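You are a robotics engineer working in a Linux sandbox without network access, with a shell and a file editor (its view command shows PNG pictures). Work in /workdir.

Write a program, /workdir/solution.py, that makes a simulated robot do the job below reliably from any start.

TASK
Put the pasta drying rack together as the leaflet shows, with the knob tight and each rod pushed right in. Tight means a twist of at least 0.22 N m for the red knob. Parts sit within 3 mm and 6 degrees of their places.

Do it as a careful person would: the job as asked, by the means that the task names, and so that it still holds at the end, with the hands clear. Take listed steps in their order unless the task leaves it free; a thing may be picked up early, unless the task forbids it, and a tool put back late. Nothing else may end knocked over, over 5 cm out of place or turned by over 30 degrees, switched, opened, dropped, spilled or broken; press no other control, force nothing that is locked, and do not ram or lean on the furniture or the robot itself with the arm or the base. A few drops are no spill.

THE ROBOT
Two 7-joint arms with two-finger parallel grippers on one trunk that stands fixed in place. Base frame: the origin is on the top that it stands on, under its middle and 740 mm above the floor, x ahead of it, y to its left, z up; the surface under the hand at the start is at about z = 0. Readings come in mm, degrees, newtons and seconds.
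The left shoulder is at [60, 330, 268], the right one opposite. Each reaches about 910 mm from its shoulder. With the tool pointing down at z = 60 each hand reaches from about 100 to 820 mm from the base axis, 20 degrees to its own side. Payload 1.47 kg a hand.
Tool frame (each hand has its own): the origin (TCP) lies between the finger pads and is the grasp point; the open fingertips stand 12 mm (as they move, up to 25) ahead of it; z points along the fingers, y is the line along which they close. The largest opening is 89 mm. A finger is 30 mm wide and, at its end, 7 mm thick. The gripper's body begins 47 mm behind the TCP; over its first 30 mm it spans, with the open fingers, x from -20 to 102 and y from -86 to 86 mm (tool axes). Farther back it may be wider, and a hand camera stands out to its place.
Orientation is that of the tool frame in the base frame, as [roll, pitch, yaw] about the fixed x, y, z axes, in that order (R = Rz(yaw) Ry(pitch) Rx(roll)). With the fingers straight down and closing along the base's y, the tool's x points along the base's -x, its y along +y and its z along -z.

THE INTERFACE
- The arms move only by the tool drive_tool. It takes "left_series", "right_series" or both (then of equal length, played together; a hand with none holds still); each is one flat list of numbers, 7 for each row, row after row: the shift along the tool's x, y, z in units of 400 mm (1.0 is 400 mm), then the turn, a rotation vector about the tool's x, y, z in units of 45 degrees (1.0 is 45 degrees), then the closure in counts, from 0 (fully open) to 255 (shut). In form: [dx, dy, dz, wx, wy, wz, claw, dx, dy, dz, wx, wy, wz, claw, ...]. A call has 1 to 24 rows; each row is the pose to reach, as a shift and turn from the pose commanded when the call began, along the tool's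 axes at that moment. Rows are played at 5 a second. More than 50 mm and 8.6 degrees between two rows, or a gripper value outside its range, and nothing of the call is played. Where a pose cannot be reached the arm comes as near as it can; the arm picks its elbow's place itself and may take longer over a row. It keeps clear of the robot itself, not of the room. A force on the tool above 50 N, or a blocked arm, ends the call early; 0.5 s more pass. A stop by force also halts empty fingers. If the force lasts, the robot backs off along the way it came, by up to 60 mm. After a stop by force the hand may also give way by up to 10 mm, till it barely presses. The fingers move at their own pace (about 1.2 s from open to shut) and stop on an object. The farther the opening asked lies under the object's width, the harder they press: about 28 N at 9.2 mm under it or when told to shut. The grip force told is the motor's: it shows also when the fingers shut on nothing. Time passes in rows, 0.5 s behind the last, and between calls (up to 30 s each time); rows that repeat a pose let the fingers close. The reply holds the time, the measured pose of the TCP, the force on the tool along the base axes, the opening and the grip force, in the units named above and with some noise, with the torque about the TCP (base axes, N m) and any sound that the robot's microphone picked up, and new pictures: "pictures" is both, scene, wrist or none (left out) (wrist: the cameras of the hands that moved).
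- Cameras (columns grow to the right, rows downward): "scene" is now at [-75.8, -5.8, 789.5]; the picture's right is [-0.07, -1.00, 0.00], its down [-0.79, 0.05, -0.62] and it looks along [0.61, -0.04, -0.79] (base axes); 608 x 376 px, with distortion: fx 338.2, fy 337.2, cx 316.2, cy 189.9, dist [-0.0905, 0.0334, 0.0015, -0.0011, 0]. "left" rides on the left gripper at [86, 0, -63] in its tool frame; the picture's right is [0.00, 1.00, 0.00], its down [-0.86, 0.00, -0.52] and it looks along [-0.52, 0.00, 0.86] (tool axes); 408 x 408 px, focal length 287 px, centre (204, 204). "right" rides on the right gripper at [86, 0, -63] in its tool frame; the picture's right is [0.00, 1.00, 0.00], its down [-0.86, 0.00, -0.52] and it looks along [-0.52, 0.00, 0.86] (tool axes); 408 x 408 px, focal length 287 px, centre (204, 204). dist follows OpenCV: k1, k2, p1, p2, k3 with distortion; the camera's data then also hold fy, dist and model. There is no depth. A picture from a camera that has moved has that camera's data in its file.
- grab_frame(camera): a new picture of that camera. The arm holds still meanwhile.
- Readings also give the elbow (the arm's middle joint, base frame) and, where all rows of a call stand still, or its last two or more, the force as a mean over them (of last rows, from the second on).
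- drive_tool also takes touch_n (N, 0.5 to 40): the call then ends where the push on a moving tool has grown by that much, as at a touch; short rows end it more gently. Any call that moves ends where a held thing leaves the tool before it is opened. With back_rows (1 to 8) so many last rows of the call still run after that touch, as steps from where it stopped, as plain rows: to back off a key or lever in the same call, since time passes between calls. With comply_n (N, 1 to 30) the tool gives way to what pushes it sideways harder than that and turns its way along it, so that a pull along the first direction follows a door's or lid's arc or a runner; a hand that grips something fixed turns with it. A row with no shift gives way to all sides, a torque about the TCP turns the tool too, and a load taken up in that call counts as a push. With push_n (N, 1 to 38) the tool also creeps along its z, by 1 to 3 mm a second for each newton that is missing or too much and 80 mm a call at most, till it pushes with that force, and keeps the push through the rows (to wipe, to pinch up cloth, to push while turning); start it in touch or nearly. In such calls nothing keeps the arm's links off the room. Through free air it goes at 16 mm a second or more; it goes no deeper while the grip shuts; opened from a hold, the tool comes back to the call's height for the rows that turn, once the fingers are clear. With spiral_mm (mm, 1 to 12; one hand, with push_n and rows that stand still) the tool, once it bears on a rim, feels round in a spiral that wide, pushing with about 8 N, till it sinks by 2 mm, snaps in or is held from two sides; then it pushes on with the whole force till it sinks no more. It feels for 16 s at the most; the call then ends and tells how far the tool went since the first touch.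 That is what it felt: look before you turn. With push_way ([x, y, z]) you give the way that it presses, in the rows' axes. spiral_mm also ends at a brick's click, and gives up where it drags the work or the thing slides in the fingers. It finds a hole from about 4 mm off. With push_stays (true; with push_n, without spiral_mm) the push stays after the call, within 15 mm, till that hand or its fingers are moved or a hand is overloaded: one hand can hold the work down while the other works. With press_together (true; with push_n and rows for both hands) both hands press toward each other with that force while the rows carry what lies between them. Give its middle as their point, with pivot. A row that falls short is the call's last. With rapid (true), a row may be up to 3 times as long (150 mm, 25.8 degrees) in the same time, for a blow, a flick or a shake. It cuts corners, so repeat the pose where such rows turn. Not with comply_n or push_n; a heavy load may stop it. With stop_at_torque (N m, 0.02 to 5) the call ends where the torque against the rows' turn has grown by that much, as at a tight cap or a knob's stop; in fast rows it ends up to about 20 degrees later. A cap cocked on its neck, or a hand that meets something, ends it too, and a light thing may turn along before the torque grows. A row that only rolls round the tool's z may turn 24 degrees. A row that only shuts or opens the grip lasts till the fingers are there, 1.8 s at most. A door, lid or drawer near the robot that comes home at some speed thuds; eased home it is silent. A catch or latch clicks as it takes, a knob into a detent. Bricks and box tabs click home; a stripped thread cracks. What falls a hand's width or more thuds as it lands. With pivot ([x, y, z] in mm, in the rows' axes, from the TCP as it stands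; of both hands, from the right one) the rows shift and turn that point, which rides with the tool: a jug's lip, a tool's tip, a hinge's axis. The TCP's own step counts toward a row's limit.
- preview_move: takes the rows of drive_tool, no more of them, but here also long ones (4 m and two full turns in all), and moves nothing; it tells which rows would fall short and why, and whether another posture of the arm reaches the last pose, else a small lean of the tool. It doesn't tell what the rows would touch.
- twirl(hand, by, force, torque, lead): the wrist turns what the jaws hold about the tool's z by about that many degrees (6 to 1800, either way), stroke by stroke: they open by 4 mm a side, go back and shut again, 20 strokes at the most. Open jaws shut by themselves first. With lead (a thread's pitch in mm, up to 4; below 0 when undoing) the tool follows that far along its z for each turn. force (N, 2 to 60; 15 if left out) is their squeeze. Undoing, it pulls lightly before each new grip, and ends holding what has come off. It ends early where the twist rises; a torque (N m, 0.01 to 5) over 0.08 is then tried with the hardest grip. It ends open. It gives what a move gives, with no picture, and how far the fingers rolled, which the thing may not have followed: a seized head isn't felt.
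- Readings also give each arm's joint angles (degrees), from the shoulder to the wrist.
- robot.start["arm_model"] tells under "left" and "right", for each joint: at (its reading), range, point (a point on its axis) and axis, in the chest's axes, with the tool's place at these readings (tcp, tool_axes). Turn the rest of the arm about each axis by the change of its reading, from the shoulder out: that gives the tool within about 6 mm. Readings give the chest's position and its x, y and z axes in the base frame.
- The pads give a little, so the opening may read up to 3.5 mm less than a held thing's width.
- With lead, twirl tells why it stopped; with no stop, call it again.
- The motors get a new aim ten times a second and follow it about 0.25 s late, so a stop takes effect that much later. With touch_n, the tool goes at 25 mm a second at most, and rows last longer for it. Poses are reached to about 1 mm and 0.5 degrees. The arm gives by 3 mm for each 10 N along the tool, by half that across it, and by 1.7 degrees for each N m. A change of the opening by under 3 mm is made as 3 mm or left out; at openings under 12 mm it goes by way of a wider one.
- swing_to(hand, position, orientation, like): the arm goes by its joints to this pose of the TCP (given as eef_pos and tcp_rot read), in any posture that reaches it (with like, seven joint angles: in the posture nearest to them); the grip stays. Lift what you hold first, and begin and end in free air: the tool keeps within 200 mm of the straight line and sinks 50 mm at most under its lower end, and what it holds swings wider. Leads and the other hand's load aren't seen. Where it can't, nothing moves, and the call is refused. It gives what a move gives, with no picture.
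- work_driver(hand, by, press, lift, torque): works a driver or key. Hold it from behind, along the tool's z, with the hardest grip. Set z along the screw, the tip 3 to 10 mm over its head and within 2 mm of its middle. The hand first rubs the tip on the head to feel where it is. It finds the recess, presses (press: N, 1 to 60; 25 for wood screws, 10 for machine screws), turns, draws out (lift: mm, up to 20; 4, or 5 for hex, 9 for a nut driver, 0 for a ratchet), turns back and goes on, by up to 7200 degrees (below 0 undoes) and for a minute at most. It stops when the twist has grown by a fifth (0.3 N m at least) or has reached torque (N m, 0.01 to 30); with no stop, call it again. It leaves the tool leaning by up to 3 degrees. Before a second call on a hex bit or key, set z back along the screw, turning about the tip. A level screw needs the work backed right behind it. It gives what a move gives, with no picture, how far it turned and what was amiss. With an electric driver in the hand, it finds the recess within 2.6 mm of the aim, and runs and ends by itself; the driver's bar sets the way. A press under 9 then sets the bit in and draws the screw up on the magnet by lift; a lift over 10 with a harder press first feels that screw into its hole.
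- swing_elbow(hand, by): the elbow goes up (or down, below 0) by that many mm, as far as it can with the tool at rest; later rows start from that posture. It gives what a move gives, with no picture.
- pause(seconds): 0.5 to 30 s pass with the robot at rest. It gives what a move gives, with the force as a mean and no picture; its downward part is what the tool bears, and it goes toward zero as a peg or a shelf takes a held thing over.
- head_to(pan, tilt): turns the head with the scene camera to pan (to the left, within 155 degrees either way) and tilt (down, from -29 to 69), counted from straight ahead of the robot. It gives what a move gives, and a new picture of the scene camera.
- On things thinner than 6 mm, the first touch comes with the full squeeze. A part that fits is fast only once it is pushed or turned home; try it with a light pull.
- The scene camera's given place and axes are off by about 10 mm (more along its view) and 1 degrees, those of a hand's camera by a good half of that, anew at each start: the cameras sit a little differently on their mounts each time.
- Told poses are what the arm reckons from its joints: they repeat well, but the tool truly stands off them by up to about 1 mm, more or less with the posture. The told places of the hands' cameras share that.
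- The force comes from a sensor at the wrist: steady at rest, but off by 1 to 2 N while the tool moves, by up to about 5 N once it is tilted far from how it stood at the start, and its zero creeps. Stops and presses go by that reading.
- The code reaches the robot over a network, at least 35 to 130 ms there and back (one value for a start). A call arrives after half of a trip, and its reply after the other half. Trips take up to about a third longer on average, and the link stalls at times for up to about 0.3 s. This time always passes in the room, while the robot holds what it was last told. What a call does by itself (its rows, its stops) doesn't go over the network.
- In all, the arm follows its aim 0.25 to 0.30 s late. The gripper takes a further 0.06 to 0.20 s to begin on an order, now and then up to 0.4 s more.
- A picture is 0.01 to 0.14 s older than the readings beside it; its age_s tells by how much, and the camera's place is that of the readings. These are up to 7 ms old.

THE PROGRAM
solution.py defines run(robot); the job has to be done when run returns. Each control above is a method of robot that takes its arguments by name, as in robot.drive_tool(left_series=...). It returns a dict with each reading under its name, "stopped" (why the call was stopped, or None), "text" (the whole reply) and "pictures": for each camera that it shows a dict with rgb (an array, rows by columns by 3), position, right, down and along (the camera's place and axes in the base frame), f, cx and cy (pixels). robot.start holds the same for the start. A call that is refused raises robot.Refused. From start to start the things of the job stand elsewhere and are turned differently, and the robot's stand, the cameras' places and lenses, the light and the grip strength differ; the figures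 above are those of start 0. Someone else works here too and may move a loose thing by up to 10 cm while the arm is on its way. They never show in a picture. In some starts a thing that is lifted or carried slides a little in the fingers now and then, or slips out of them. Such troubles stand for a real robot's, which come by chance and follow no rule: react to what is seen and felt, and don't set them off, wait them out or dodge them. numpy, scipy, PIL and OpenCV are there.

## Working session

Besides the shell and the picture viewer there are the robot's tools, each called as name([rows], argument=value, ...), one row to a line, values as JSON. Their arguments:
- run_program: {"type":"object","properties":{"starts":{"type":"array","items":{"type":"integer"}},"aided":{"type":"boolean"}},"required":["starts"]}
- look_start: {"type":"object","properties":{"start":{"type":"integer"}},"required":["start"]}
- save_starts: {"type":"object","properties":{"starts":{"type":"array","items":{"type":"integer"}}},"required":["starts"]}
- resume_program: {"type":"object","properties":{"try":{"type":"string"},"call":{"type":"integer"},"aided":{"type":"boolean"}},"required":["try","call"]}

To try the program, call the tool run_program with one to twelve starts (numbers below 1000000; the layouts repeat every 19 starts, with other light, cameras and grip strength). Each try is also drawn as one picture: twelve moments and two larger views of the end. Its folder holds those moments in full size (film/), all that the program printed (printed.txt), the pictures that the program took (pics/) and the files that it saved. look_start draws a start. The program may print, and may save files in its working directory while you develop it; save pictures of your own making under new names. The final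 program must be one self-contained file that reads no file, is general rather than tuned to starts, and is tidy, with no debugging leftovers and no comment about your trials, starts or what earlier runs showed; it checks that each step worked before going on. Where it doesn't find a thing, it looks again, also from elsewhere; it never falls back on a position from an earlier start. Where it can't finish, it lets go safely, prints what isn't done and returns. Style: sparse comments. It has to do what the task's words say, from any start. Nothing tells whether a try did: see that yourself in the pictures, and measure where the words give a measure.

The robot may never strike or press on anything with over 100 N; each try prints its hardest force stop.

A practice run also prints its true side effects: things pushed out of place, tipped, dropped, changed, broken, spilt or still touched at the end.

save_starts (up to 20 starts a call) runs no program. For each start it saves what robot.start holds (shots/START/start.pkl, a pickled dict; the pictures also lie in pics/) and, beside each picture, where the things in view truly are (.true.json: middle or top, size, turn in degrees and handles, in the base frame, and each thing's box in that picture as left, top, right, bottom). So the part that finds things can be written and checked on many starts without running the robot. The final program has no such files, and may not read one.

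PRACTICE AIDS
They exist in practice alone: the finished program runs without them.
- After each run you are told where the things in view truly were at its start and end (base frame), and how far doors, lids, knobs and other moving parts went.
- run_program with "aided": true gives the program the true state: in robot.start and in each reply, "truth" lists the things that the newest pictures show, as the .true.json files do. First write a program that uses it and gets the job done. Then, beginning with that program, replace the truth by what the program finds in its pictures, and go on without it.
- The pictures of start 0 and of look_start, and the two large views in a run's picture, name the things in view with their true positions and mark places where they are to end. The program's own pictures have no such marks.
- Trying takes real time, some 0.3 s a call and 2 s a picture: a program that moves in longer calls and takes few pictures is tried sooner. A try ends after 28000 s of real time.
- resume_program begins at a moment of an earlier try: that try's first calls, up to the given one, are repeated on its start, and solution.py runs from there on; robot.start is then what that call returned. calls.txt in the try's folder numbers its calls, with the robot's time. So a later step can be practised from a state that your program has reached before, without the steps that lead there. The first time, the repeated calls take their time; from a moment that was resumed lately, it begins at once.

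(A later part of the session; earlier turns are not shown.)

```bash
cd /workdir && cat src/c_vision.py
```

```text
# ---------------------------------------------------------------- seeing

class View:
    """A picture with its camera's pose, and where the robot stood when it was taken."""

    def __init__(self, picture, camera, hand, tools, screens, balls):
        self.rgb = np.asarray(picture['rgb'])
        self.camera, self.hand, self.tools, self.screens, self.balls = camera, hand, tools, screens, balls
        self.focal = np.array([picture['f'], picture.get('fy', picture['f'])])
        self.centre = np.array([picture['cx'], picture['cy']]) - 0.5
        self.dist = np.array(picture.get('dist', np.zeros(5)), float)
        self.size = np.array(self.rgb.shape[1::-1])
        image = cv2.GaussianBlur(self.rgb.astype(np.float32), (0, 0), 0.65)
        self.gx, self.gy = cv2.Scharr(image, -1, 1, 0) / 32, cv2.Scharr(image, -1, 0, 1) / 32
        self.light = cv2.GaussianBlur(image.mean(2), (0, 0), 1.5) + 30
        grain = np.dstack([(self.gx ** 2 - self.gy ** 2).sum(2), 2 * (self.gx * self.gy).sum(2)])
        grain = cv2.GaussianBlur(grain, (0, 0), 0.6)
        # Edge direction as a doubled angle; the length nears 1 on any clear edge.
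        self.grain = grain / (np.linalg.norm(grain, axis=2) + (0.05 * self.light) ** 2)[:, :, None]

    def project(self, points, camera=None):
        """Pixels of the points, and which of them fall inside the picture."""
        q = apply(inv(self.camera if camera is None else camera), points)
        xy = q[..., :2] / np.maximum(q[..., 2:], 1)
        r2 = (xy ** 2).sum(-1, keepdims=True)
        if self.dist.any():
            k1, k2, p1, p2, _ = self.dist
            skew = 2 * xy.prod(-1, keepdims=True) * [p1, p2] + (r2 + 2 * xy ** 2) * [p2, p1]
            xy = xy * (1 + k1 * r2 + k2 * r2 ** 2) + skew
        uv = self.centre + self.focal * xy
        return uv, (q[..., 2] > 20) & (r2[..., 0] < 2.5) & (uv > 3).all(-1) & (uv < self.size - 4).all(-1)

    def hidden(self, points, bodies, eye):
        hidden = np.zeros(len(points), bool)
        rays = points - eye
        length = np.linalg.norm(rays, axis=1)
        rays = rays / length[:, None]

        def crossed(centre, radius):
            along = np.clip(rays @ (centre - eye), 0, length)
            return np.linalg.norm(eye + along[:, None] * rays - centre, axis=1) < radius

        for shape, T in self.screens + [(b.shape, b.at(self.tools)) for b in bodies]:
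            near = ~hidden & crossed(apply(T, shape.middle), shape.radius)
            if near.any():
                hidden[near] = shape.hides(apply(inv(T), points[near]), apply(inv(T), eye))
        for ball in self.balls:
            if self.project(ball[:3])[1] or np.linalg.norm(ball[:3] - eye) < 8 * ball[3]:
                hidden |= crossed(ball[:3], ball[3])
        return hidden

    def edges(self, body, scenery, camera=None):
        """The body's edge samples that can be seen and told apart: points, directions, weights, numbers."""
        camera = self.camera if camera is None else camera
        T = body.at(self.tools)
        points, ways, weights, numbers = body.shape.samples(apply(inv(T), camera[:3, 3]))
        points, ways = apply(T, points), ways @ T[:3, :3].T
        uv, keep = self.project(points, camera)
        tangents = self.project(points + ways, camera)[0] - uv
        scale = np.linalg.norm(tangents, axis=1)
        keep &= scale > 0.2 * np.median(scale)
        keep[keep] = ~self.hidden(points[keep], [body] + [b for b in scenery if b is not body], camera[:3, 3])
        k = np.flatnonzero(keep)
        t = tangents[k] / scale[k, None]
        offsets = uv[k][:, None] - uv[k]
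        across = np.abs(offsets[..., 0] * t[:, 1, None] - offsets[..., 1] * t[:, 0, None])
        twin = (across < 2.2) & (np.abs(offsets).max(2) < 5) & (np.abs(t @ t.T) > 0.9) & (numbers[k][:, None] != numbers[k])
        return points[k], ways[k], weights[k] * np.where(twin.any(1), 0.15, 1), numbers[k]

    def nearest_edges(self, uv, tangents, reach):
        """For each sample: how far along its normal the picture's edge lies, and how clear that is."""
        normals = tangents[:, ::-1] * [-1, 1]
        steps = np.arange(-reach - 0.5, reach + 0.6, 0.5)
        gx = gy = 0
        for aside in (-1.2, 0, 1.2):
            at = ((uv + aside * tangents)[:, None] + steps[:, None] * normals[:, None]).astype(np.float32)
            gx = gx + cv2.remap(self.gx, at, None, cv2.INTER_CUBIC) / 3
            gy = gy + cv2.remap(self.gy, at, None, cv2.INTER_CUBIC) / 3
        across = np.linalg.norm(gx * normals[:, 0, None, None] + gy * normals[:, 1, None, None], axis=2)
        along = np.linalg.norm(gx * tangents[:, 0, None, None] + gy * tangents[:, 1, None, None], axis=2)
        light = cv2.remap(self.light, uv[:, None].astype(np.float32), None, cv2.INTER_LINEAR)
        contrast = (np.maximum(across - along, 0) / np.maximum(light, 30))[:, 1:-1]
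        peak = (across[:, 1:-1] >= across[:, :-2]) & (across[:, 1:-1] > across[:, 2:])
        clear = peak * contrast ** 2 / (contrast ** 2 + 0.03 ** 2)
        best = (clear * contrast ** 0.3 * np.exp(-(steps[1:-1] / reach) ** 2)).argmax(1)
        rows = np.arange(len(best))
        a, b, c = (across[rows, best + k] for k in range(3))
        fine = np.clip(0.25 * (a - c) / np.minimum(a - 2 * b + c, -1e-6), -0.5, 0.5)
        return steps[best + 1] + fine, clear[rows, best]

    def match(self, body, scenery, reach, camera=None):
        """Pixel offsets of the body's edges, their clarity and weights, and their slopes against a shift of the point."""
        camera = self.camera if camera is None else camera
        points, ways, weights, numbers = self.edges(body, scenery, camera)
        if len(points) < 4:
            return None
        uv = self.project(points, camera)[0]
        tangents = self.project(points + 0.1 * ways, camera)[0] - uv
        tangents /= np.linalg.norm(tangents, axis=1)[:, None]
        offsets, clear = self.nearest_edges(uv, tangents, reach)
        normals = tangents[:, ::-1] * [-1, 1]
        slopes = np.column_stack([((self.project(points + 0.1 * e, camera)[0] - uv) * normals).sum(1) / 0.1 for e in np.eye(3)])
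        return points, offsets, clear, weights, numbers, slopes

    def colours(self, points, scenery):
        uv, keep = self.project(points)
        keep[keep] = ~self.hidden(points[keep], scenery, self.camera[:3, 3])
        u, v = np.round(uv[keep]).astype(int).T
        return self.rgb[v, u].astype(float)


def pivot_of(body):
    return np.zeros(3) if body.hand else body.T[:3, 3].copy()


def swung(T, d, pivot):
    return shift(*(pivot + d[:3])) @ turn(d[3:], 1) @ shift(*-pivot) @ T


def twist_rows(slopes, arms, R):
    """Slopes against a shift and a turn, both given in the axes R."""
    return np.c_[slopes @ R, np.radians(np.cross(arms, slopes)) @ R]


def support(views, body, scenery, cameras=None):
    """The share of the body's visible edges that the pictures show, and how much edge is visible."""
    found = total = 0.0
    for k, view in enumerate(views):
        seen = view.match(body, scenery, 2, None if cameras is None else cameras[k])
        if seen:
            _, offsets, clear, weights, _, _ = seen
            found += (weights * clear * np.exp(-offsets ** 2)).sum()
            total += weights.sum()
    return found / (total + 4), total


def fit(views, doubts, scenery, slacks=None, reaches=(4, 3, 2, 2), priors=None, mounts=None):
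    """Moves the bodies in doubts (body: six deviations) till their edges lie on the pictures' edges.

    A slack (mm, degrees) lets a view's camera stand off its told pose. With mounts (hand: camera
    in the tool frame) those are corrected too. Returns each body's support."""
    bodies = list(doubts)
    priors = [b.T if priors is None else priors.get(b, b.T) for b in bodies]
    pivots = [np.zeros(3) if b.hand else T[:3, 3] for b, T in zip(bodies, priors)]
    slacks = [(0.3, 0.06)] * len(views) if slacks is None else slacks
    spread = np.concatenate([doubts[b] for b in bodies] + [np.repeat(s, 3) for s in slacks] + [np.repeat((8, 1), 3)] * 2)
    state = np.zeros((len(spread) // 6, 6))
    for k, body in enumerate(bodies):
        state[k] = gap(body.T @ inv(priors[k]) @ shift(*pivots[k]), shift(*pivots[k]))

    def cameras():
        return [nudge(v.camera if mounts is None else v.tools[v.hand] @ nudge(mounts[v.hand], state[HANDS.index(v.hand) - 2]),
                      state[len(bodies) + j]) for j, v in enumerate(views)]

    for reach in reaches:
        rows, offsets, weights, groups = [], [], [], []
        for j, (view, camera) in enumerate(zip(views, cameras())):
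            for k, body in enumerate(bodies):
                seen = view.match(body, scenery, reach, camera)
                if seen is None:
                    continue
                points, offset, clear, weight, numbers, slopes = seen
                outer = view.tools[body.hand] if body.hand else np.eye(4)
                J = np.zeros((len(points),) + state.shape)
                J[:, k] = twist_rows(slopes, points - apply(outer, pivots[k] + state[k, :3]), outer[:3, :3])
                J[:, len(bodies) + j] = -twist_rows(slopes, points - camera[:3, 3], np.eye(3))
                if mounts is not None:
                    J[:, HANDS.index(view.hand) - 2] = -twist_rows(slopes, points - camera[:3, 3], view.tools[view.hand][:3, :3])
                rows.append(J.reshape(len(points), -1))
                offsets.append(offset)
                weights.append(clear * weight)
                groups.append(numbers + 1000 * len(groups))
        if not rows:
            break
        J, offsets, weights = np.concatenate(rows), np.concatenate(offsets), np.concatenate(weights)
        groups = np.unique(np.concatenate(groups), return_inverse=True)[1]
        member = np.eye(groups.max() + 1)[groups].T
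        step, scale = np.zeros(state.size), reach / 4
        for _ in range(4):
            w = weights / (1 + ((offsets - J @ step) / scale) ** 2) ** 1.5 / scale ** 2
            # Each edge as a whole may seem shifted by a fraction of a pixel.
            shared, shared_offset = member @ (J * w[:, None]), member @ (w * offsets)
            share = 1 / (member @ w + 1 / 0.2 ** 2)
            H = J.T @ (J * w[:, None]) - shared.T @ (shared * share[:, None]) + np.diag(spread ** -2.0)
            step = np.linalg.solve(H, J.T @ (w * offsets) - shared.T @ (share * shared_offset) - state.ravel() / spread ** 2)
        state += step.reshape(-1, 6)
        for k, body in enumerate(bodies):
            body.T = swung(priors[k], state[k], pivots[k])
    found = {body: support(views, body, scenery, cameras())[0] for body in bodies}
    if mounts is not None:
        for k, hand in enumerate(HANDS):
            mounts[hand] = nudge(mounts[hand], state[k - 2])
    return found


def hunt(views, body, doubt, scenery, tries=3000, keep=4):
    """Poses within the doubt whose edges run roughly along edges in the pictures, best first."""
    rng = np.random.default_rng(1)
    pivot, doubt = pivot_of(body), np.asarray(doubt, float)
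    outlines = []
    for view in views:
        points, ways, weights, _ = view.edges(body, scenery)
        k = rng.permutation(len(points))[:110]
        outer = view.tools[body.hand] if body.hand else np.eye(4)
        if len(k) > 3:
            outlines.append((view, inv(outer) @ view.camera, apply(inv(outer), points[k]) - pivot, ways[k] @ outer[:3, :3], weights[k]))
    if not outlines:
        return [body.T]

    def rate(moves, blur):
        R = Rotation.from_rotvec(moves[:, 3:], degrees=True).as_matrix().transpose(0, 2, 1)
        total = -0.01 * ((moves / doubt) ** 2).sum(1) * sum(o[4].sum() for o in outlines) / 6
        for view, camera, points, ways, weights in outlines:
            moved = points @ R + (pivot + moves[:, :3])[:, None]
            uv = view.project(moved, camera)[0]
            t = view.project(moved + ways @ R, camera)[0] - uv
            grain = cv2.remap(cv2.GaussianBlur(view.grain, (0, 0), blur), uv.astype(np.float32), None, cv2.INTER_LINEAR)
            agree = (grain[..., 0] * (t[..., 1] ** 2 - t[..., 0] ** 2) - 2 * grain[..., 1] * t.prod(-1)) / ((t ** 2).sum(-1) + 1e-9)
            total += np.maximum(agree, -0.1) @ weights
        return total

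    def distinct(moves, scores, n):
        lever = np.r_[np.ones(3), np.full(3, np.radians(body.shape.radius) / 2)]
        chosen = []
        for k in np.argsort(-scores)[:400]:
            if len(chosen) < n and all(np.linalg.norm((moves[k] - m) * lever) > 2.5 for m in chosen):
                chosen.append(moves[k])
        return np.array(chosen)

    moves = rng.uniform(-1.8, 1.8, (tries, 6)) * doubt
    moves[0] = 0
    moves = distinct(moves, rate(moves, 2.5), 24)
    for blur, shrink in ((2.0, 0.35), (1.3, 0.18), (0.8, 0.08)):
        cloud = moves[:, None] + rng.normal(size=(len(moves), 50, 6)) * doubt * shrink * (np.arange(50) > 0)[:, None]
        scores = rate(cloud.reshape(-1, 6), blur).reshape(len(moves), -1)
        moves, scores = cloud[np.arange(len(moves)), scores.argmax(1)], scores.max(1)
    return [swung(body.T, d, pivot) for d in distinct(moves, scores, keep)]


def locate(views, body, doubt, scenery, slacks=None, tries=3000):
    """Searches the body's doubt and leaves it at the best fitting pose. Returns the support."""
    prior, results = body.T, []
    for start in [prior] + hunt(views, body, doubt, scenery, tries):
        body.T = start
        score = fit(views, {body: doubt}, scenery, slacks, (3, 2, 2), {body: prior})[body]
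        results.append((score, body.T))
    score, body.T = max(results, key=lambda r: r[0])
    return score


class Ground:
    """The views' edges laid flat on a grid at any height, to search the table for shapes."""

    def __init__(self, views, middle, half, cell, scenery):
        self.views, self.cell, self.levels = views, cell, {}
        span = np.arange(-half, half + 1, cell)
        self.xy = np.dstack(np.meshgrid(middle[0] + span, middle[1] + span, indexing='ij'))
        coarse = np.dstack([self.xy[::4, ::4], np.full(self.xy[::4, ::4].shape[:2], 25.0)])
        self.open = []
        for view in views:
            hidden = view.hidden(coarse.reshape(-1, 3), scenery, view.camera[:3, 3]).reshape(coarse.shape[:2])
            self.open.append(cv2.resize(1 - cv2.dilate(hidden.astype(np.uint8), np.ones((3, 3))), self.xy.shape[:2]))

    def level(self, z):
        if z not in self.levels:
            points = np.dstack([self.xy, np.full(self.xy.shape[:2], z)])
            total, count = np.zeros(self.xy.shape, np.float32), 1e-9
            for view, free in zip(self.views, self.open):
                uv, inside = view.project(points)
                grain = cv2.remap(view.grain, uv.astype(np.float32), None, cv2.INTER_LINEAR)
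                angle = np.arctan2(grain[..., 1], grain[..., 0]) / 2
                normal = np.dstack([np.cos(angle), np.sin(angle)])
                dx, dy = np.gradient(uv, axis=0), np.gradient(uv, axis=1)
                angle = 2 * np.arctan2((normal * dy).sum(2), (normal * dx).sum(2))
                weight = inside * free * np.abs(dx[..., 0] * dy[..., 1] - dx[..., 1] * dy[..., 0])
                total += np.dstack([np.cos(angle), np.sin(angle)]) * (weight * np.linalg.norm(grain, axis=2))[..., None]
                count = count + weight
            self.levels[z] = cv2.GaussianBlur((total / count[..., None]).astype(np.float32), (0, 0), 0.8)
        return self.levels[z]

    def scan(self, shape, rest, period, keep):
        """The best places for the shape lying as in rest, turned about the vertical: (score, pose)."""
        eye = apply(inv(rest), [0, 0, 3000])
        points, ways, weights, numbers = shape.samples(eye)
        seen = ~shape.hides(points, eye)
        points, ways = apply(rest, points), ways @ rest[:3, :3].T
        seen &= (weights > 0.55) & (np.abs(ways[:, 2]) < 0.6)
        points, ways, numbers = points[seen], ways[seen], numbers[seen]
        weights = np.bincount(numbers)[numbers] ** -0.3
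        heights = np.round(points[:, 2] / 6) * 6
        pad = int(np.linalg.norm(points[:, :2], axis=1).max() / self.cell) + 2
        best, best_yaw = np.full(self.xy.shape[:2], -1.0), np.zeros(self.xy.shape[:2])
        layers = {z: np.pad(self.level(z), ((pad, pad), (pad, pad), (0, 0))).transpose(2, 0, 1).copy() for z in set(heights)}
        n = len(self.xy)
        for yaw in np.linspace(0, period, max(1, int(np.radians(period) * pad / 1.6)), False):
            cells = np.round(apply(turn(EZ, yaw), points)[:, :2] / self.cell).astype(int) + pad
            angle = 2 * (np.arctan2(ways[:, 1], ways[:, 0]) + np.radians(yaw + 90))
            score = np.zeros((n, n), np.float32)
            for (i, j), z, a, w in zip(cells, heights, angle, weights / weights.sum()):
                for layer, factor in zip(layers[z], (np.cos(a), np.sin(a))):
                    cv2.scaleAdd(layer[i:i + n, j:j + n], w * factor, score, score)
            best_yaw[score > best] = yaw
            best = np.maximum(best, score)
        i, j = np.nonzero(best >= cv2.dilate(best, np.ones((9, 9))))
        order = np.argsort(-best[i, j])[:keep]
        return [(best[a, b], upright(*self.xy[a, b], 0, best_yaw[a, b]) @ rest) for a, b in zip(i[order], j[order])]
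```

```bash
cd /workdir && cat src/d_chain.py src/e_arm.py
```

```text
# ---------------------------------------------------------------- arm kinematics

def capsules(rows, spacing):
    """Balls (link, x, y, z, radius) strung along capsules."""
    balls = []
    for link, a, b, r in rows:
        n = int(np.ceil(np.linalg.norm(np.subtract(b, a)) / spacing)) + 1
        balls += [(link, *p, r) for p in np.linspace(a, b, n)]
    return np.array(balls)


# The right arm's links with all joints at zero, from the shoulder; the left arm mirrors them.
LINK_BALLS = capsules([
    (1, (0, 72, 0), (0, 72, 100), 52), (1, (0, 40, 120), (0, 0, 135), 52), (1, (0, 0, 165), (0, 0, 200), 52),
    (2, (15, 0, 230), (52, 0, 293), 52), (3, (52, -70, 293), (-10, -70, 350), 48),
    (3, (-20, -35, 375), (-25, 0, 400), 48), (3, (-25, 0, 435), (-25, 0, 510), 46),
    (4, (-25, -30, 550), (-25, -50, 635), 38), (5, (-25, 0, 635), (-101, 0, 635), 44),
    (5, (-101, 0, 665), (-101, 0, 725), 42)], 35)


class Chain:
    """One arm's kinematics, for many postures at a time."""

    def __init__(self, start, hand):
        model = start['arm_model'][hand]
        undo, axes, points = np.eye(4), [], []
        for axis, point, at in zip(model['axis'], model['point'], model['at']):
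            axes.append(undo[:3, :3] @ unit(axis))
            points.append(apply(undo, point))
            undo = shift(*points[-1]) @ turn(axes[-1], -at) @ shift(*-points[-1]) @ undo
        self.axes, self.points = np.array(axes), np.array(points) - points[0]
        self.tool = shift(*-points[0]) @ undo @ pose(np.array(model['tool_axes']).T, model['tcp'])
        self.shoulder = np.array(start['chest position']) + points[0]
        self.low, self.high = np.array(model['range']).T
        self.side = 1 if hand == 'left' else -1
        self.balls = LINK_BALLS * [1, 1, -self.side, 1, 1]
        self.cross = np.array([np.cross(np.eye(3), a) for a in self.axes])

    def links(self, q):
        a = np.radians(np.atleast_2d(q))[:, :, None, None]
        steps = np.tile(np.eye(4), (len(a), 7, 1, 1))
        R = np.eye(3) + np.sin(a) * self.cross + (1 - np.cos(a)) * (self.cross @ self.cross)
        steps[:, :, :3, :3] = R
        steps[:, :, :3, 3] = self.points - np.einsum('nkij,kj->nki', R, self.points)
        steps[:, 0, :3, 3] += self.shoulder
        for k in range(1, 7):
            steps[:, k] = steps[:, k - 1] @ steps[:, k]
        return steps

    def tcp(self, q):
        return self.links(q)[:, 6] @ self.tool

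    def solve(self, goals, seeds, rounds=30, rolling=False):
        """Postures near the seeds that reach the goals, and which of them do; rolling lets joints pass their stops."""
        q = np.array(np.atleast_2d(seeds), float)
        goals = np.broadcast_to(goals, (len(q), 4, 4))
        for _ in range(rounds):
            L = self.links(q)
            T = L[:, 6] @ self.tool
            spin = Rotation.from_matrix(goals[:, :3, :3] @ T[:, :3, :3].transpose(0, 2, 1)).as_rotvec()
            miss = np.c_[(goals[:, :3, 3] - T[:, :3, 3]) / 300, spin]
            size = np.linalg.norm(miss, axis=1)
            if size.max() < 2e-4:
                break
            axes = np.einsum('nkij,kj->nki', L[:, :, :3, :3], self.axes)
            points = np.einsum('nkij,kj->nki', L[:, :, :3, :3], self.points) + L[:, :, :3, 3]
            J = np.concatenate([np.cross(axes, T[:, None, :3, 3] - points) / 300, axes], 2)
            H = J.transpose(0, 2, 1) @ J + (1e-4 + 0.05 * size ** 2)[:, None, None] * np.eye(6)
            step = (J @ np.linalg.solve(H, miss[:, :, None]))[:, :, 0]
            q += np.degrees(step)
            if rolling:
                q[:, ::2] = wrap(q[:, ::2])
            else:
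                q = np.clip(q, self.low, self.high)
        return q, size < 1e-3

    def slack(self, q):
        return np.minimum(q - self.low, self.high - q).min(1)

    def strain(self, q):
        """Grows near the joints' stops, with a straight elbow or wrist, and with a twisted arm."""
        straight = (np.maximum(55 - q[:, 3], 0) / 20) ** 2 + (np.maximum(25 - np.abs(q[:, 5]), 0) / 15) ** 2
        return 8 / self.slack(q) + straight + (q[:, 2] / 110) ** 2 + (q[:, 4] / 130) ** 2 + (np.maximum(np.abs(q[:, 1]) - 55, 0) / 25) ** 2


# ---------------------------------------------------------------- the arms

OPEN = 88.8
HAND_CAMERA = shift(86.2, 0, -63.5) @ turn(EY, -31.2) @ turn(EZ, 90)


def gripper_balls(width):
    """Balls (x, y, z, radius) in the tool frame; the last nine stand for all but the fingers."""
    tip, balls = finger_tip(width), []
    for k in (1, -1):
        balls += [(x, k * (width / 2 + 3.5), tip - z, 4.5) for x in (-11, -4, 4, 11) for z in (4.5, 12)]
        balls += [(x, k * (width / 2 + 7), tip - z, 8) for x in (-7.5, 7.5) for z in (21, 33)]
        balls += [(0, k * (width / 2 + 14), tip - 52, 17)]
    balls += [(0, k * (width / 2 + 20), -68, 22) for k in (1, -1)] + [(0, k * 18, -69, 22) for k in (1, -1)]
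    return np.array(balls + [(0, -14, -108, 42), (0, 14, -108, 42), (0, 0, -145, 42), (86, 0, -74, 24), (64, 0, -104, 18)])


class Arm:
    def __init__(self, cell, hand):
        self.cell, self.hand = cell, hand
        self.chain = Chain(cell.state, hand)
        self.claw = 0

    def read(self, name):
        return np.array(self.cell.state[f'{self.hand}_{name}'], float)

    @property
    def T(self):
        return pose(Rotation.from_euler('xyz', self.read('tcp_rot'), degrees=True).as_matrix(), self.read('eef_pos'))

    @property
    def q(self):
        return self.read('joint angles')

    @property
    def width(self):
        return float(self.read('width'))

    @property
    def force(self):
        return self.read('contact_force')

    @property
    def other(self):
        return self.cell.arms[HANDS[self.hand == 'left']]

    @property
    def load(self):
        return next((b for b in self.cell.bodies if b.hand == self.hand), None)

    # -------- room to move

    def balls(self, q, width=None, load=None):
        """Centres (posture, ball, xyz) and radii of the arm, its gripper and its load."""
        L = self.chain.links(q)
        links = L[:, self.chain.balls[:, 0].astype(int)]
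        arm = np.einsum('nkij,kj->nki', links[..., :3, :3], self.chain.balls[:, 1:4]) + links[..., :3, 3]
        tool = gripper_balls(self.width if width is None else width)
        if load is not None:
            points = apply(load.T, load.shape.skin)
            points = points[np.unique(np.round(points / 9), axis=0, return_index=True)[1]]
            tool = np.r_[tool, np.c_[points, np.full(len(points), 2.0)]]
        T = L[:, 6] @ self.chain.tool
        hand = tool[:, :3] @ T[:, :3, :3].transpose(0, 2, 1) + T[:, None, :3, 3]
        return np.concatenate([arm, hand], 1), np.r_[self.chain.balls[:, 4], tool[:, 3]]

    def room(self, skip=(), width=None, load=None, other=True, floor=0.0):
        """A function that gives each posture's least distance from the things, the table and the other arm."""
        tools = self.cell.tools
        things = [b for b in self.cell.bodies if b.hand != self.hand and b not in skip and (other or not b.hand)]
        tree = cKDTree(np.concatenate([apply(b.at(tools), b.shape.skin) for b in things] + [MAST]))
        centres, radii = self.other.balls(self.other.q)
        far = np.c_[centres[0], radii] if other else np.array([[0, 0, 1e4, 0]])

        def clearance(q):
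            centres, radii = self.balls(q, width, load)
            free = np.minimum(tree.query(centres, distance_upper_bound=110)[0], centres[..., 2] - floor) - radii
            square = (centres ** 2).sum(2)[..., None] - 2 * centres @ far[:, :3].T + (far[:, :3] ** 2).sum(1)
            robot = (np.sqrt(np.maximum(square, 0)) - far[:, 3]).min(2) - radii
            return np.minimum(np.minimum(free, robot - 10).min(1), 50)
        return clearance

    def seeds(self, T):
        chain = self.chain
        aim = -chain.side * heading(T[:3, 3] - 200 * T[:3, 2] - chain.shoulder)
        shapes = [(0, 15, 0), (70, -25, -60), (120, -45, -95), (-25, 35, 30), (25, 30, -35)]
        return np.array([self.q] + [(aim + a, b, c, 105, 0, 70, 0) for a, b, c in shapes])

    def postures(self, routes, costs, clearance, margin=8.0, travel=1.0):
        """For routes (lists of tool poses) the postures that follow them: (cost, route number, postures), best first."""
        routes = np.array(routes)
        q = np.concatenate([self.seeds(route[0]) for route in routes])
        number = np.repeat(np.arange(len(routes)), len(q) // len(routes))
        q = self.chain.solve(routes[number, 0], q, 14, True)[0]
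        track, free = np.zeros((len(q), 0, 7)), np.full(len(q), 50.0)
        for k in range(routes.shape[1]):
            q, good = self.chain.solve(routes[number, k], q, 14)
            good &= self.chain.slack(q) > 7
            if good.any():
                free[good] = np.minimum(free[good], clearance(q[good]))
            good &= free > margin
            track = np.concatenate([track, q[:, None]], 1)[good]
            q, number, free = q[good], number[good], free[good]
            if not good.any():
                return []
        strain = self.chain.strain(track.reshape(-1, 7)).reshape(len(q), -1).max(1)
        cost = np.asarray(costs, float)[number] + strain + 6 / (free - margin + 3)
        cost += travel * np.linalg.norm((track[:, 0] - self.q) * JOINT_WEIGHT, axis=1) / 150
        return [(cost[k], number[k], track[k]) for k in np.argsort(cost)]

    def path(self, goal, clearance):
        """Postures that lead to the goal by straight swings of the joints, or None."""
        ends = np.array([self.q, goal])
        end_room = clearance(ends)

        def free(a, b):
            centres = self.balls(np.linspace(a, b, 7))[0]
            q = np.linspace(a, b, int(np.linalg.norm(np.diff(centres, axis=0), axis=2).sum(0).max() / 10) + 3)
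            away = np.linalg.norm((q[:, None] - ends) * JOINT_WEIGHT, axis=2)
            need = np.minimum((end_room - 1.5 + 0.8 * away).min(1), 22)
            return all((clearance(q[k::4]) > need[k::4]).all() for k in range(min(4, len(q))))

        if free(*ends):
            return [goal]
        rng = np.random.default_rng(0)
        nodes = list(ends)
        for q in ends:
            T = self.chain.tcp(q)[0]
            outward = unit(np.r_[self.chain.shoulder[:2] - T[:2, 3], 0])
            goals = [shift(*(back * outward + up * EZ)) @ T for back, up in ((0, 60), (0, 140), (100, 0), (80, 100), (80, 240))]
            raised, good = self.chain.solve(np.array(goals + [T @ shift(z=-80)]), np.tile(q, (6, 1)))
            nodes += list(raised[good])
        for spread in (0, 15, 35):
            extra = np.array(nodes)[rng.integers(len(nodes), size=(2, 60))]
            share = rng.uniform(size=(60, 1))
            extra = extra[0] * share + extra[1] * (1 - share) + rng.normal(size=(60, 7)) * spread
            extra = extra[(self.chain.slack(extra) > 5) & (clearance(extra) > 30)]
            nodes += list(extra[:5 + spread])
            points = np.array(nodes)
            lengths = np.linalg.norm((points[:, None] - points) * JOINT_WEIGHT, axis=2) + 25
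            proven = set()
            for _ in range(80):
                before = dijkstra(lengths, indices=1, return_predecessors=True)[1]
                if before[0] < 0:
                    break
                order = [0]
                while order[-1] != 1:
                    order.append(before[order[-1]])
                for a, b in zip(order, order[1:]):
                    if (a, b) not in proven and not free(points[a], points[b]):
                        lengths[a, b] = lengths[b, a] = 0
                        break
                    proven.add((a, b))
                else:
                    return list(points[order[1:]])
        return None

    # -------- moving

    def swing(self, goal):
        """One straight swing of the joints, halved where the tool would stray too far for a single call."""
        places = self.chain.tcp(np.linspace(self.q, goal, 9))[:, :3, 3]
        stray = np.linalg.norm(places - np.linspace(places[0], places[-1], 9), axis=1).max()
        if stray > 130 or places[:, 2].min() < min(places[0, 2], places[-1, 2]) - 30:
            self.swing((self.q + goal) / 2)
            return self.swing(goal)
        T = self.chain.tcp(goal)[0]
        angles = Rotation.from_matrix(T[:3, :3]).as_euler('xyz', degrees=True)
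        reply = self.cell.call('swing_to', hand=self.hand, position=T[:3, 3].tolist(), orientation=angles.tolist(), like=goal.tolist())
        if reply['stopped']:
            raise Failed(f"the {self.hand} arm was stopped: {reply['stopped']}")

    def go(self, routes, costs=None, skip=(), margin=8.0, width=None):
        """Swings to the start of the best route that can be followed. Returns its number."""
        costs = np.zeros(len(routes)) if costs is None else costs
        options = self.postures(routes, costs, self.room(skip, width, self.load), margin)
        for _, number, track in options[:6]:
            way = self.path(track[0], self.room(load=self.load, floor=TRAY_Z))
            if way is not None:
                try:
                    for q in way:
                        self.swing(q)
                    return number
                except self.cell.robot.Refused:
                    continue
        raise Failed(f'the {self.hand} arm finds no way')

    def rows(self, goal, step, turn_step):
        d = gap(inv(self.T) @ goal, np.eye(4))
        n = max(1, int(np.ceil(max(np.linalg.norm(d[:3]) / step, np.linalg.norm(d[3:]) / turn_step))))
        return [[*(d[:3] * k / n / 400), *(d[3:] * k / n / 45), self.claw] for k in range(1, n + 1)]

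    def play(self, rows, **options):
        return self.cell.call('drive_tool', **{f'{self.hand}_series': [float(v) for row in rows for v in row]}, **options)

    def drive(self, goal, step=25.0, turn_step=7.0, **options):
        """Moves the tool straight to the goal. Returns why it stopped short, if it did."""
        for _ in range(12):
            rows = self.rows(goal, step, turn_step)
            stopped = self.play(rows[:24], **options)['stopped']
            if stopped or len(rows) <= 24:
                return stopped
        return 'it does not get there'

    def settle(self, goal, within=0.2):
        for _ in range(4):
            distance, angle = apart(goal, self.T)
            if distance < within and angle < 0.2:
                break
            self.drive(goal, 10, 4)

    def open_to(self, width):
        self.claw = int(round(np.clip(255 * (1 - width / OPEN), 0, 255)))
        self.play([[0] * 6 + [self.claw]] * 2)


JOINT_WEIGHT = np.array([1.0, 1.3, 0.8, 1.0, 0.6, 0.6, 0.35])
MAST = np.array([(x, y, z) for x in (-60, 0, 60) for y in (-50, 50) for z in range(0, 900, 30)], float)


class Cell:
    """The robot, its last readings and what is known of the things."""

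    def __init__(self, robot):
        self.robot, self.state, self.bodies = robot, dict(robot.start), []
        self.arms = {hand: Arm(self, hand) for hand in HANDS}
        self.mounts = {hand: HAND_CAMERA for hand in HANDS}

    def call(self, name, **arguments):
        reply = getattr(self.robot, name)(**arguments)
        self.state.update(reply)
        return reply

    @property
    def tools(self):
        return {hand: arm.T for hand, arm in self.arms.items()}

    def view(self, picture, hand=None):
        tools = self.tools
        screens = [(finger_shape(arm.width), tools[h]) for h, arm in self.arms.items()]
        balls = []
        for h, arm in self.arms.items():
            centres, radii = arm.balls(arm.q)
            if h != hand:
                balls += [ball for ball in np.c_[centres[0], radii] if ball[3] > 17.5]
        if hand:
            camera = tools[hand] @ self.mounts[hand]
        else:
            axes = Rotation.from_matrix(np.column_stack([picture[k] for k in ('right', 'down', 'along')]))
            camera = pose(axes.as_matrix(), picture['position'])
        return View(picture, camera, hand, tools, screens, balls)

    def look(self, camera):
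        picture = self.call('grab_frame', camera=camera)['pictures'][camera]
        return self.view(picture, camera if camera in HANDS else None)


def gaze(target, distance, azimuth, tilt, roll=0.0):
    """The tool pose whose camera looks at the target, heading along azimuth and tilted up from straight down."""
    camera = shift(*target) @ turn(EZ, azimuth) @ turn(EY, 180 - tilt) @ turn(EZ, 90 + roll) @ shift(z=-distance)
    return camera @ inv(HAND_CAMERA)


def from_above(x, y, z, yaw):
    """The tool pointing down, its camera looking towards the heading yaw."""
    return upright(x, y, z, yaw) @ turn(EY, 180)
```

```bash
cd /workdir && cat dev/lib.py dev/rec.py dev/t2.py dev/sheet.py dev/t_leaf.py
```

```text
"""from lib import *  : loads all of src into this namespace, with helpers for offline work"""
import glob, pickle, sys, json, time, os
for _f in sorted(glob.glob('/workdir/src/[a-y]_*.py')):
    exec(compile(open(_f).read(), _f, 'exec'))
np.set_printoptions(precision=2, suppress=True, linewidth=200)
class FakeRobot:
    class Refused(Exception): pass
    def __init__(s, start): s.start = start
def shot(i): return pickle.load(open(f'/workdir/shots/{i}/start.pkl', 'rb'))
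def truth(i):
    seen = {}
    for c in ['scene', 'left', 'right']:
        for t in json.load(open(f'/workdir/shots/{i}/pics/000_{c}.true.json'))['things']: seen[(t['name'], tuple(t['centre']))] = t
    return list(seen.values())
def paint(view, bodies, scenery=(), sc=2, camera=None):
    im = cv2.resize(np.ascontiguousarray(view.rgb[..., ::-1]), None, fx=sc, fy=sc, interpolation=cv2.INTER_CUBIC)
    for k, b in enumerate(bodies):
        P = view.edges(b, scenery, camera)[0]
        for p in (view.project(P, camera)[0] + .5) * sc - .5: cv2.circle(im, tuple(np.round(p * 8).astype(int)), 8, [(0, 255, 0), (255, 255, 0), (255, 0, 255), (0, 255, 255)][k % 4], -1, cv2.LINE_AA, 3)
    return im
def mosaic(ims, cols, out='/tmp/s.png'):
    h = max(i.shape[0] for i in ims); w = max(i.shape[1] for i in ims)
    W = np.zeros(((len(ims) + cols - 1) // cols * h, cols * w, 3), np.uint8)
    for k, im in enumerate(ims): W[k // cols * h:k // cols * h + im.shape[0], k % cols * w:k % cols * w + im.shape[1]] = im
    cv2.imwrite(out, W)

# ---- development recorder
import pickle as _pk, time as _time
np.set_printoptions(precision=2, suppress=True, linewidth=200)
_view = Cell.view
_count = [0]
def _rec_view(self, picture, hand=None):
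    v = _view(self, picture, hand)
    v.number = _count[0]; _count[0] += 1
    _pk.dump(dict(picture=picture, hand=hand, state={k: x for k, x in self.state.items() if k not in ('pictures', 'text')}, mounts=dict(self.mounts),
                  bodies=[(b.name, b.T, b.hand) for b in self.bodies]), open(f'v{v.number:03d}.pkl', 'wb'))
    return v
Cell.view = _rec_view
_swing = Arm.swing
def _rec_swing(self, goal):
    _swing(self, goal)
    if np.abs(self.q - goal).max() > 3: print('SWING OFF', self.hand, self.q, goal)
Arm.swing = _rec_swing
def run(robot):
    c = Cell(robot)
    v = c.view(c.call('head_to', pan=0, tilt=57)['pictures']['scene'])
    b = Body('leaflet', leaflet_shape()); res = []
    for sc, T in Ground([v], (350, 0), 500, 8, []).scan(b.shape, np.eye(4), 360, 4):
        b.T = T; res.append((locate([v], b, [12, 12, 1, .1, .1, 2], [], [(8, 1)], 600), b.T))
    s, b.T = max(res, key=lambda r: r[0]); print(s, b.T[:3, 3]); c.bodies.append(b)
    h0 = heading(b.T[:3, 0])
    tr = {t['name']: t for t in robot.start['truth']}
    foot = np.array(tr['notched foot']['centre'])
    def vantage(h, target, dist, azs, tilts):
        t0 = _time.time()
        cand = [(gaze(target, dist, a, t), abs(a - azs[0]) / 40 + abs(t - tilts[0]) / 15) for a in azs for t in tilts]
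        try:
            k = c.arms[h].go([[T] for T, _ in cand], [x for _, x in cand], margin=25)
        except Failed as e:
            print(h, 'FAILED', e); return
        print(h, k, c.arms[h].q, round(_time.time() - t0, 1), c.state['t']); c.look(h)
    def near(a): return [h0 + a + d for d in (0, 20, -20, 45, -45)]
    vantage('left', apply(b.T, (210, 300, 0)), 400, near(0), (15, 30, 45))
    vantage('right', apply(b.T, (230, -300, 0)), 400, near(0), (15, 30, 45))
    for h, k in (('right', 1), ('left', -1)):
        vantage(h, apply(b.T, (210, 0, 0)), 380, near(0), (20, 35, 50))
        vantage(h, foot, 270, near(-180 * k), (30, 15, 45))
        vantage(h, foot, 220, near(-270 * k), (45, 30, 55))
        if h == 'right': vantage(h, apply(b.T, (-70, 0, 120)), 400, near(-180), (50, 40))
        vantage(h, apply(b.T, (220, -300 * k, 20)), 300, near(-180 * k), (20, 35, 5))
import sys, cv2, numpy as np
# usage: sheet.py out cols scale files...
out, cols, sc = sys.argv[1], int(sys.argv[2]), float(sys.argv[3])
ims = [cv2.resize(cv2.imread(f), None, fx=sc, fy=sc, interpolation=cv2.INTER_CUBIC if sc > 1 else cv2.INTER_AREA) for f in sys.argv[4:]]
for im, f in zip(ims, sys.argv[4:]):
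    cv2.putText(im, f.split('/')[-1][:-4], (3, 12), cv2.FONT_HERSHEY_SIMPLEX, .45, (255, 255, 0), 1)
h = max(i.shape[0] for i in ims); w = max(i.shape[1] for i in ims)
rows = (len(ims) + cols - 1) // cols
W = np.zeros((rows * h, cols * w, 3), np.uint8)
for k, im in enumerate(ims):
    W[k // cols * h:k // cols * h + im.shape[0], k % cols * w:k % cols * w + im.shape[1]] = im
cv2.imwrite(out, W)
from lib import *
print(HAND_CAMERA, gaze([0,0,0],100,0,31.2), from_above(0,0,0,0))
ims=[]; out={}
for i in range(19):
    t0=time.time(); st=shot(i); c=Cell(FakeRobot(st)); v=c.view(st['pictures']['scene'])
    b=Body('leaflet',leaflet_shape())
    g=Ground([v],(350,0),500,8,[])
    res=[]
    for sc,T in g.scan(b.shape,np.eye(4),360,5):
        b.T=T; s=locate([v],b,[12,12,1,.1,.1,2],[],[(8,1)],600); res.append((s,sc,b.T))
    res.sort(key=lambda r:-r[0]); b.T=res[0][2]; out[i]=b.T
    print(i,[(round(float(r[0]),2),round(float(r[1]),2)) for r in res],b.T[:3,3],round(heading(b.T[:3,0]),1),round(time.time()-t0,1))
    ims.append(paint(v,[b],sc=1)[100:,100:520])
mosaic(ims,5); pickle.dump(out,open('/workdir/dev/leaf.pkl','wb'))
```

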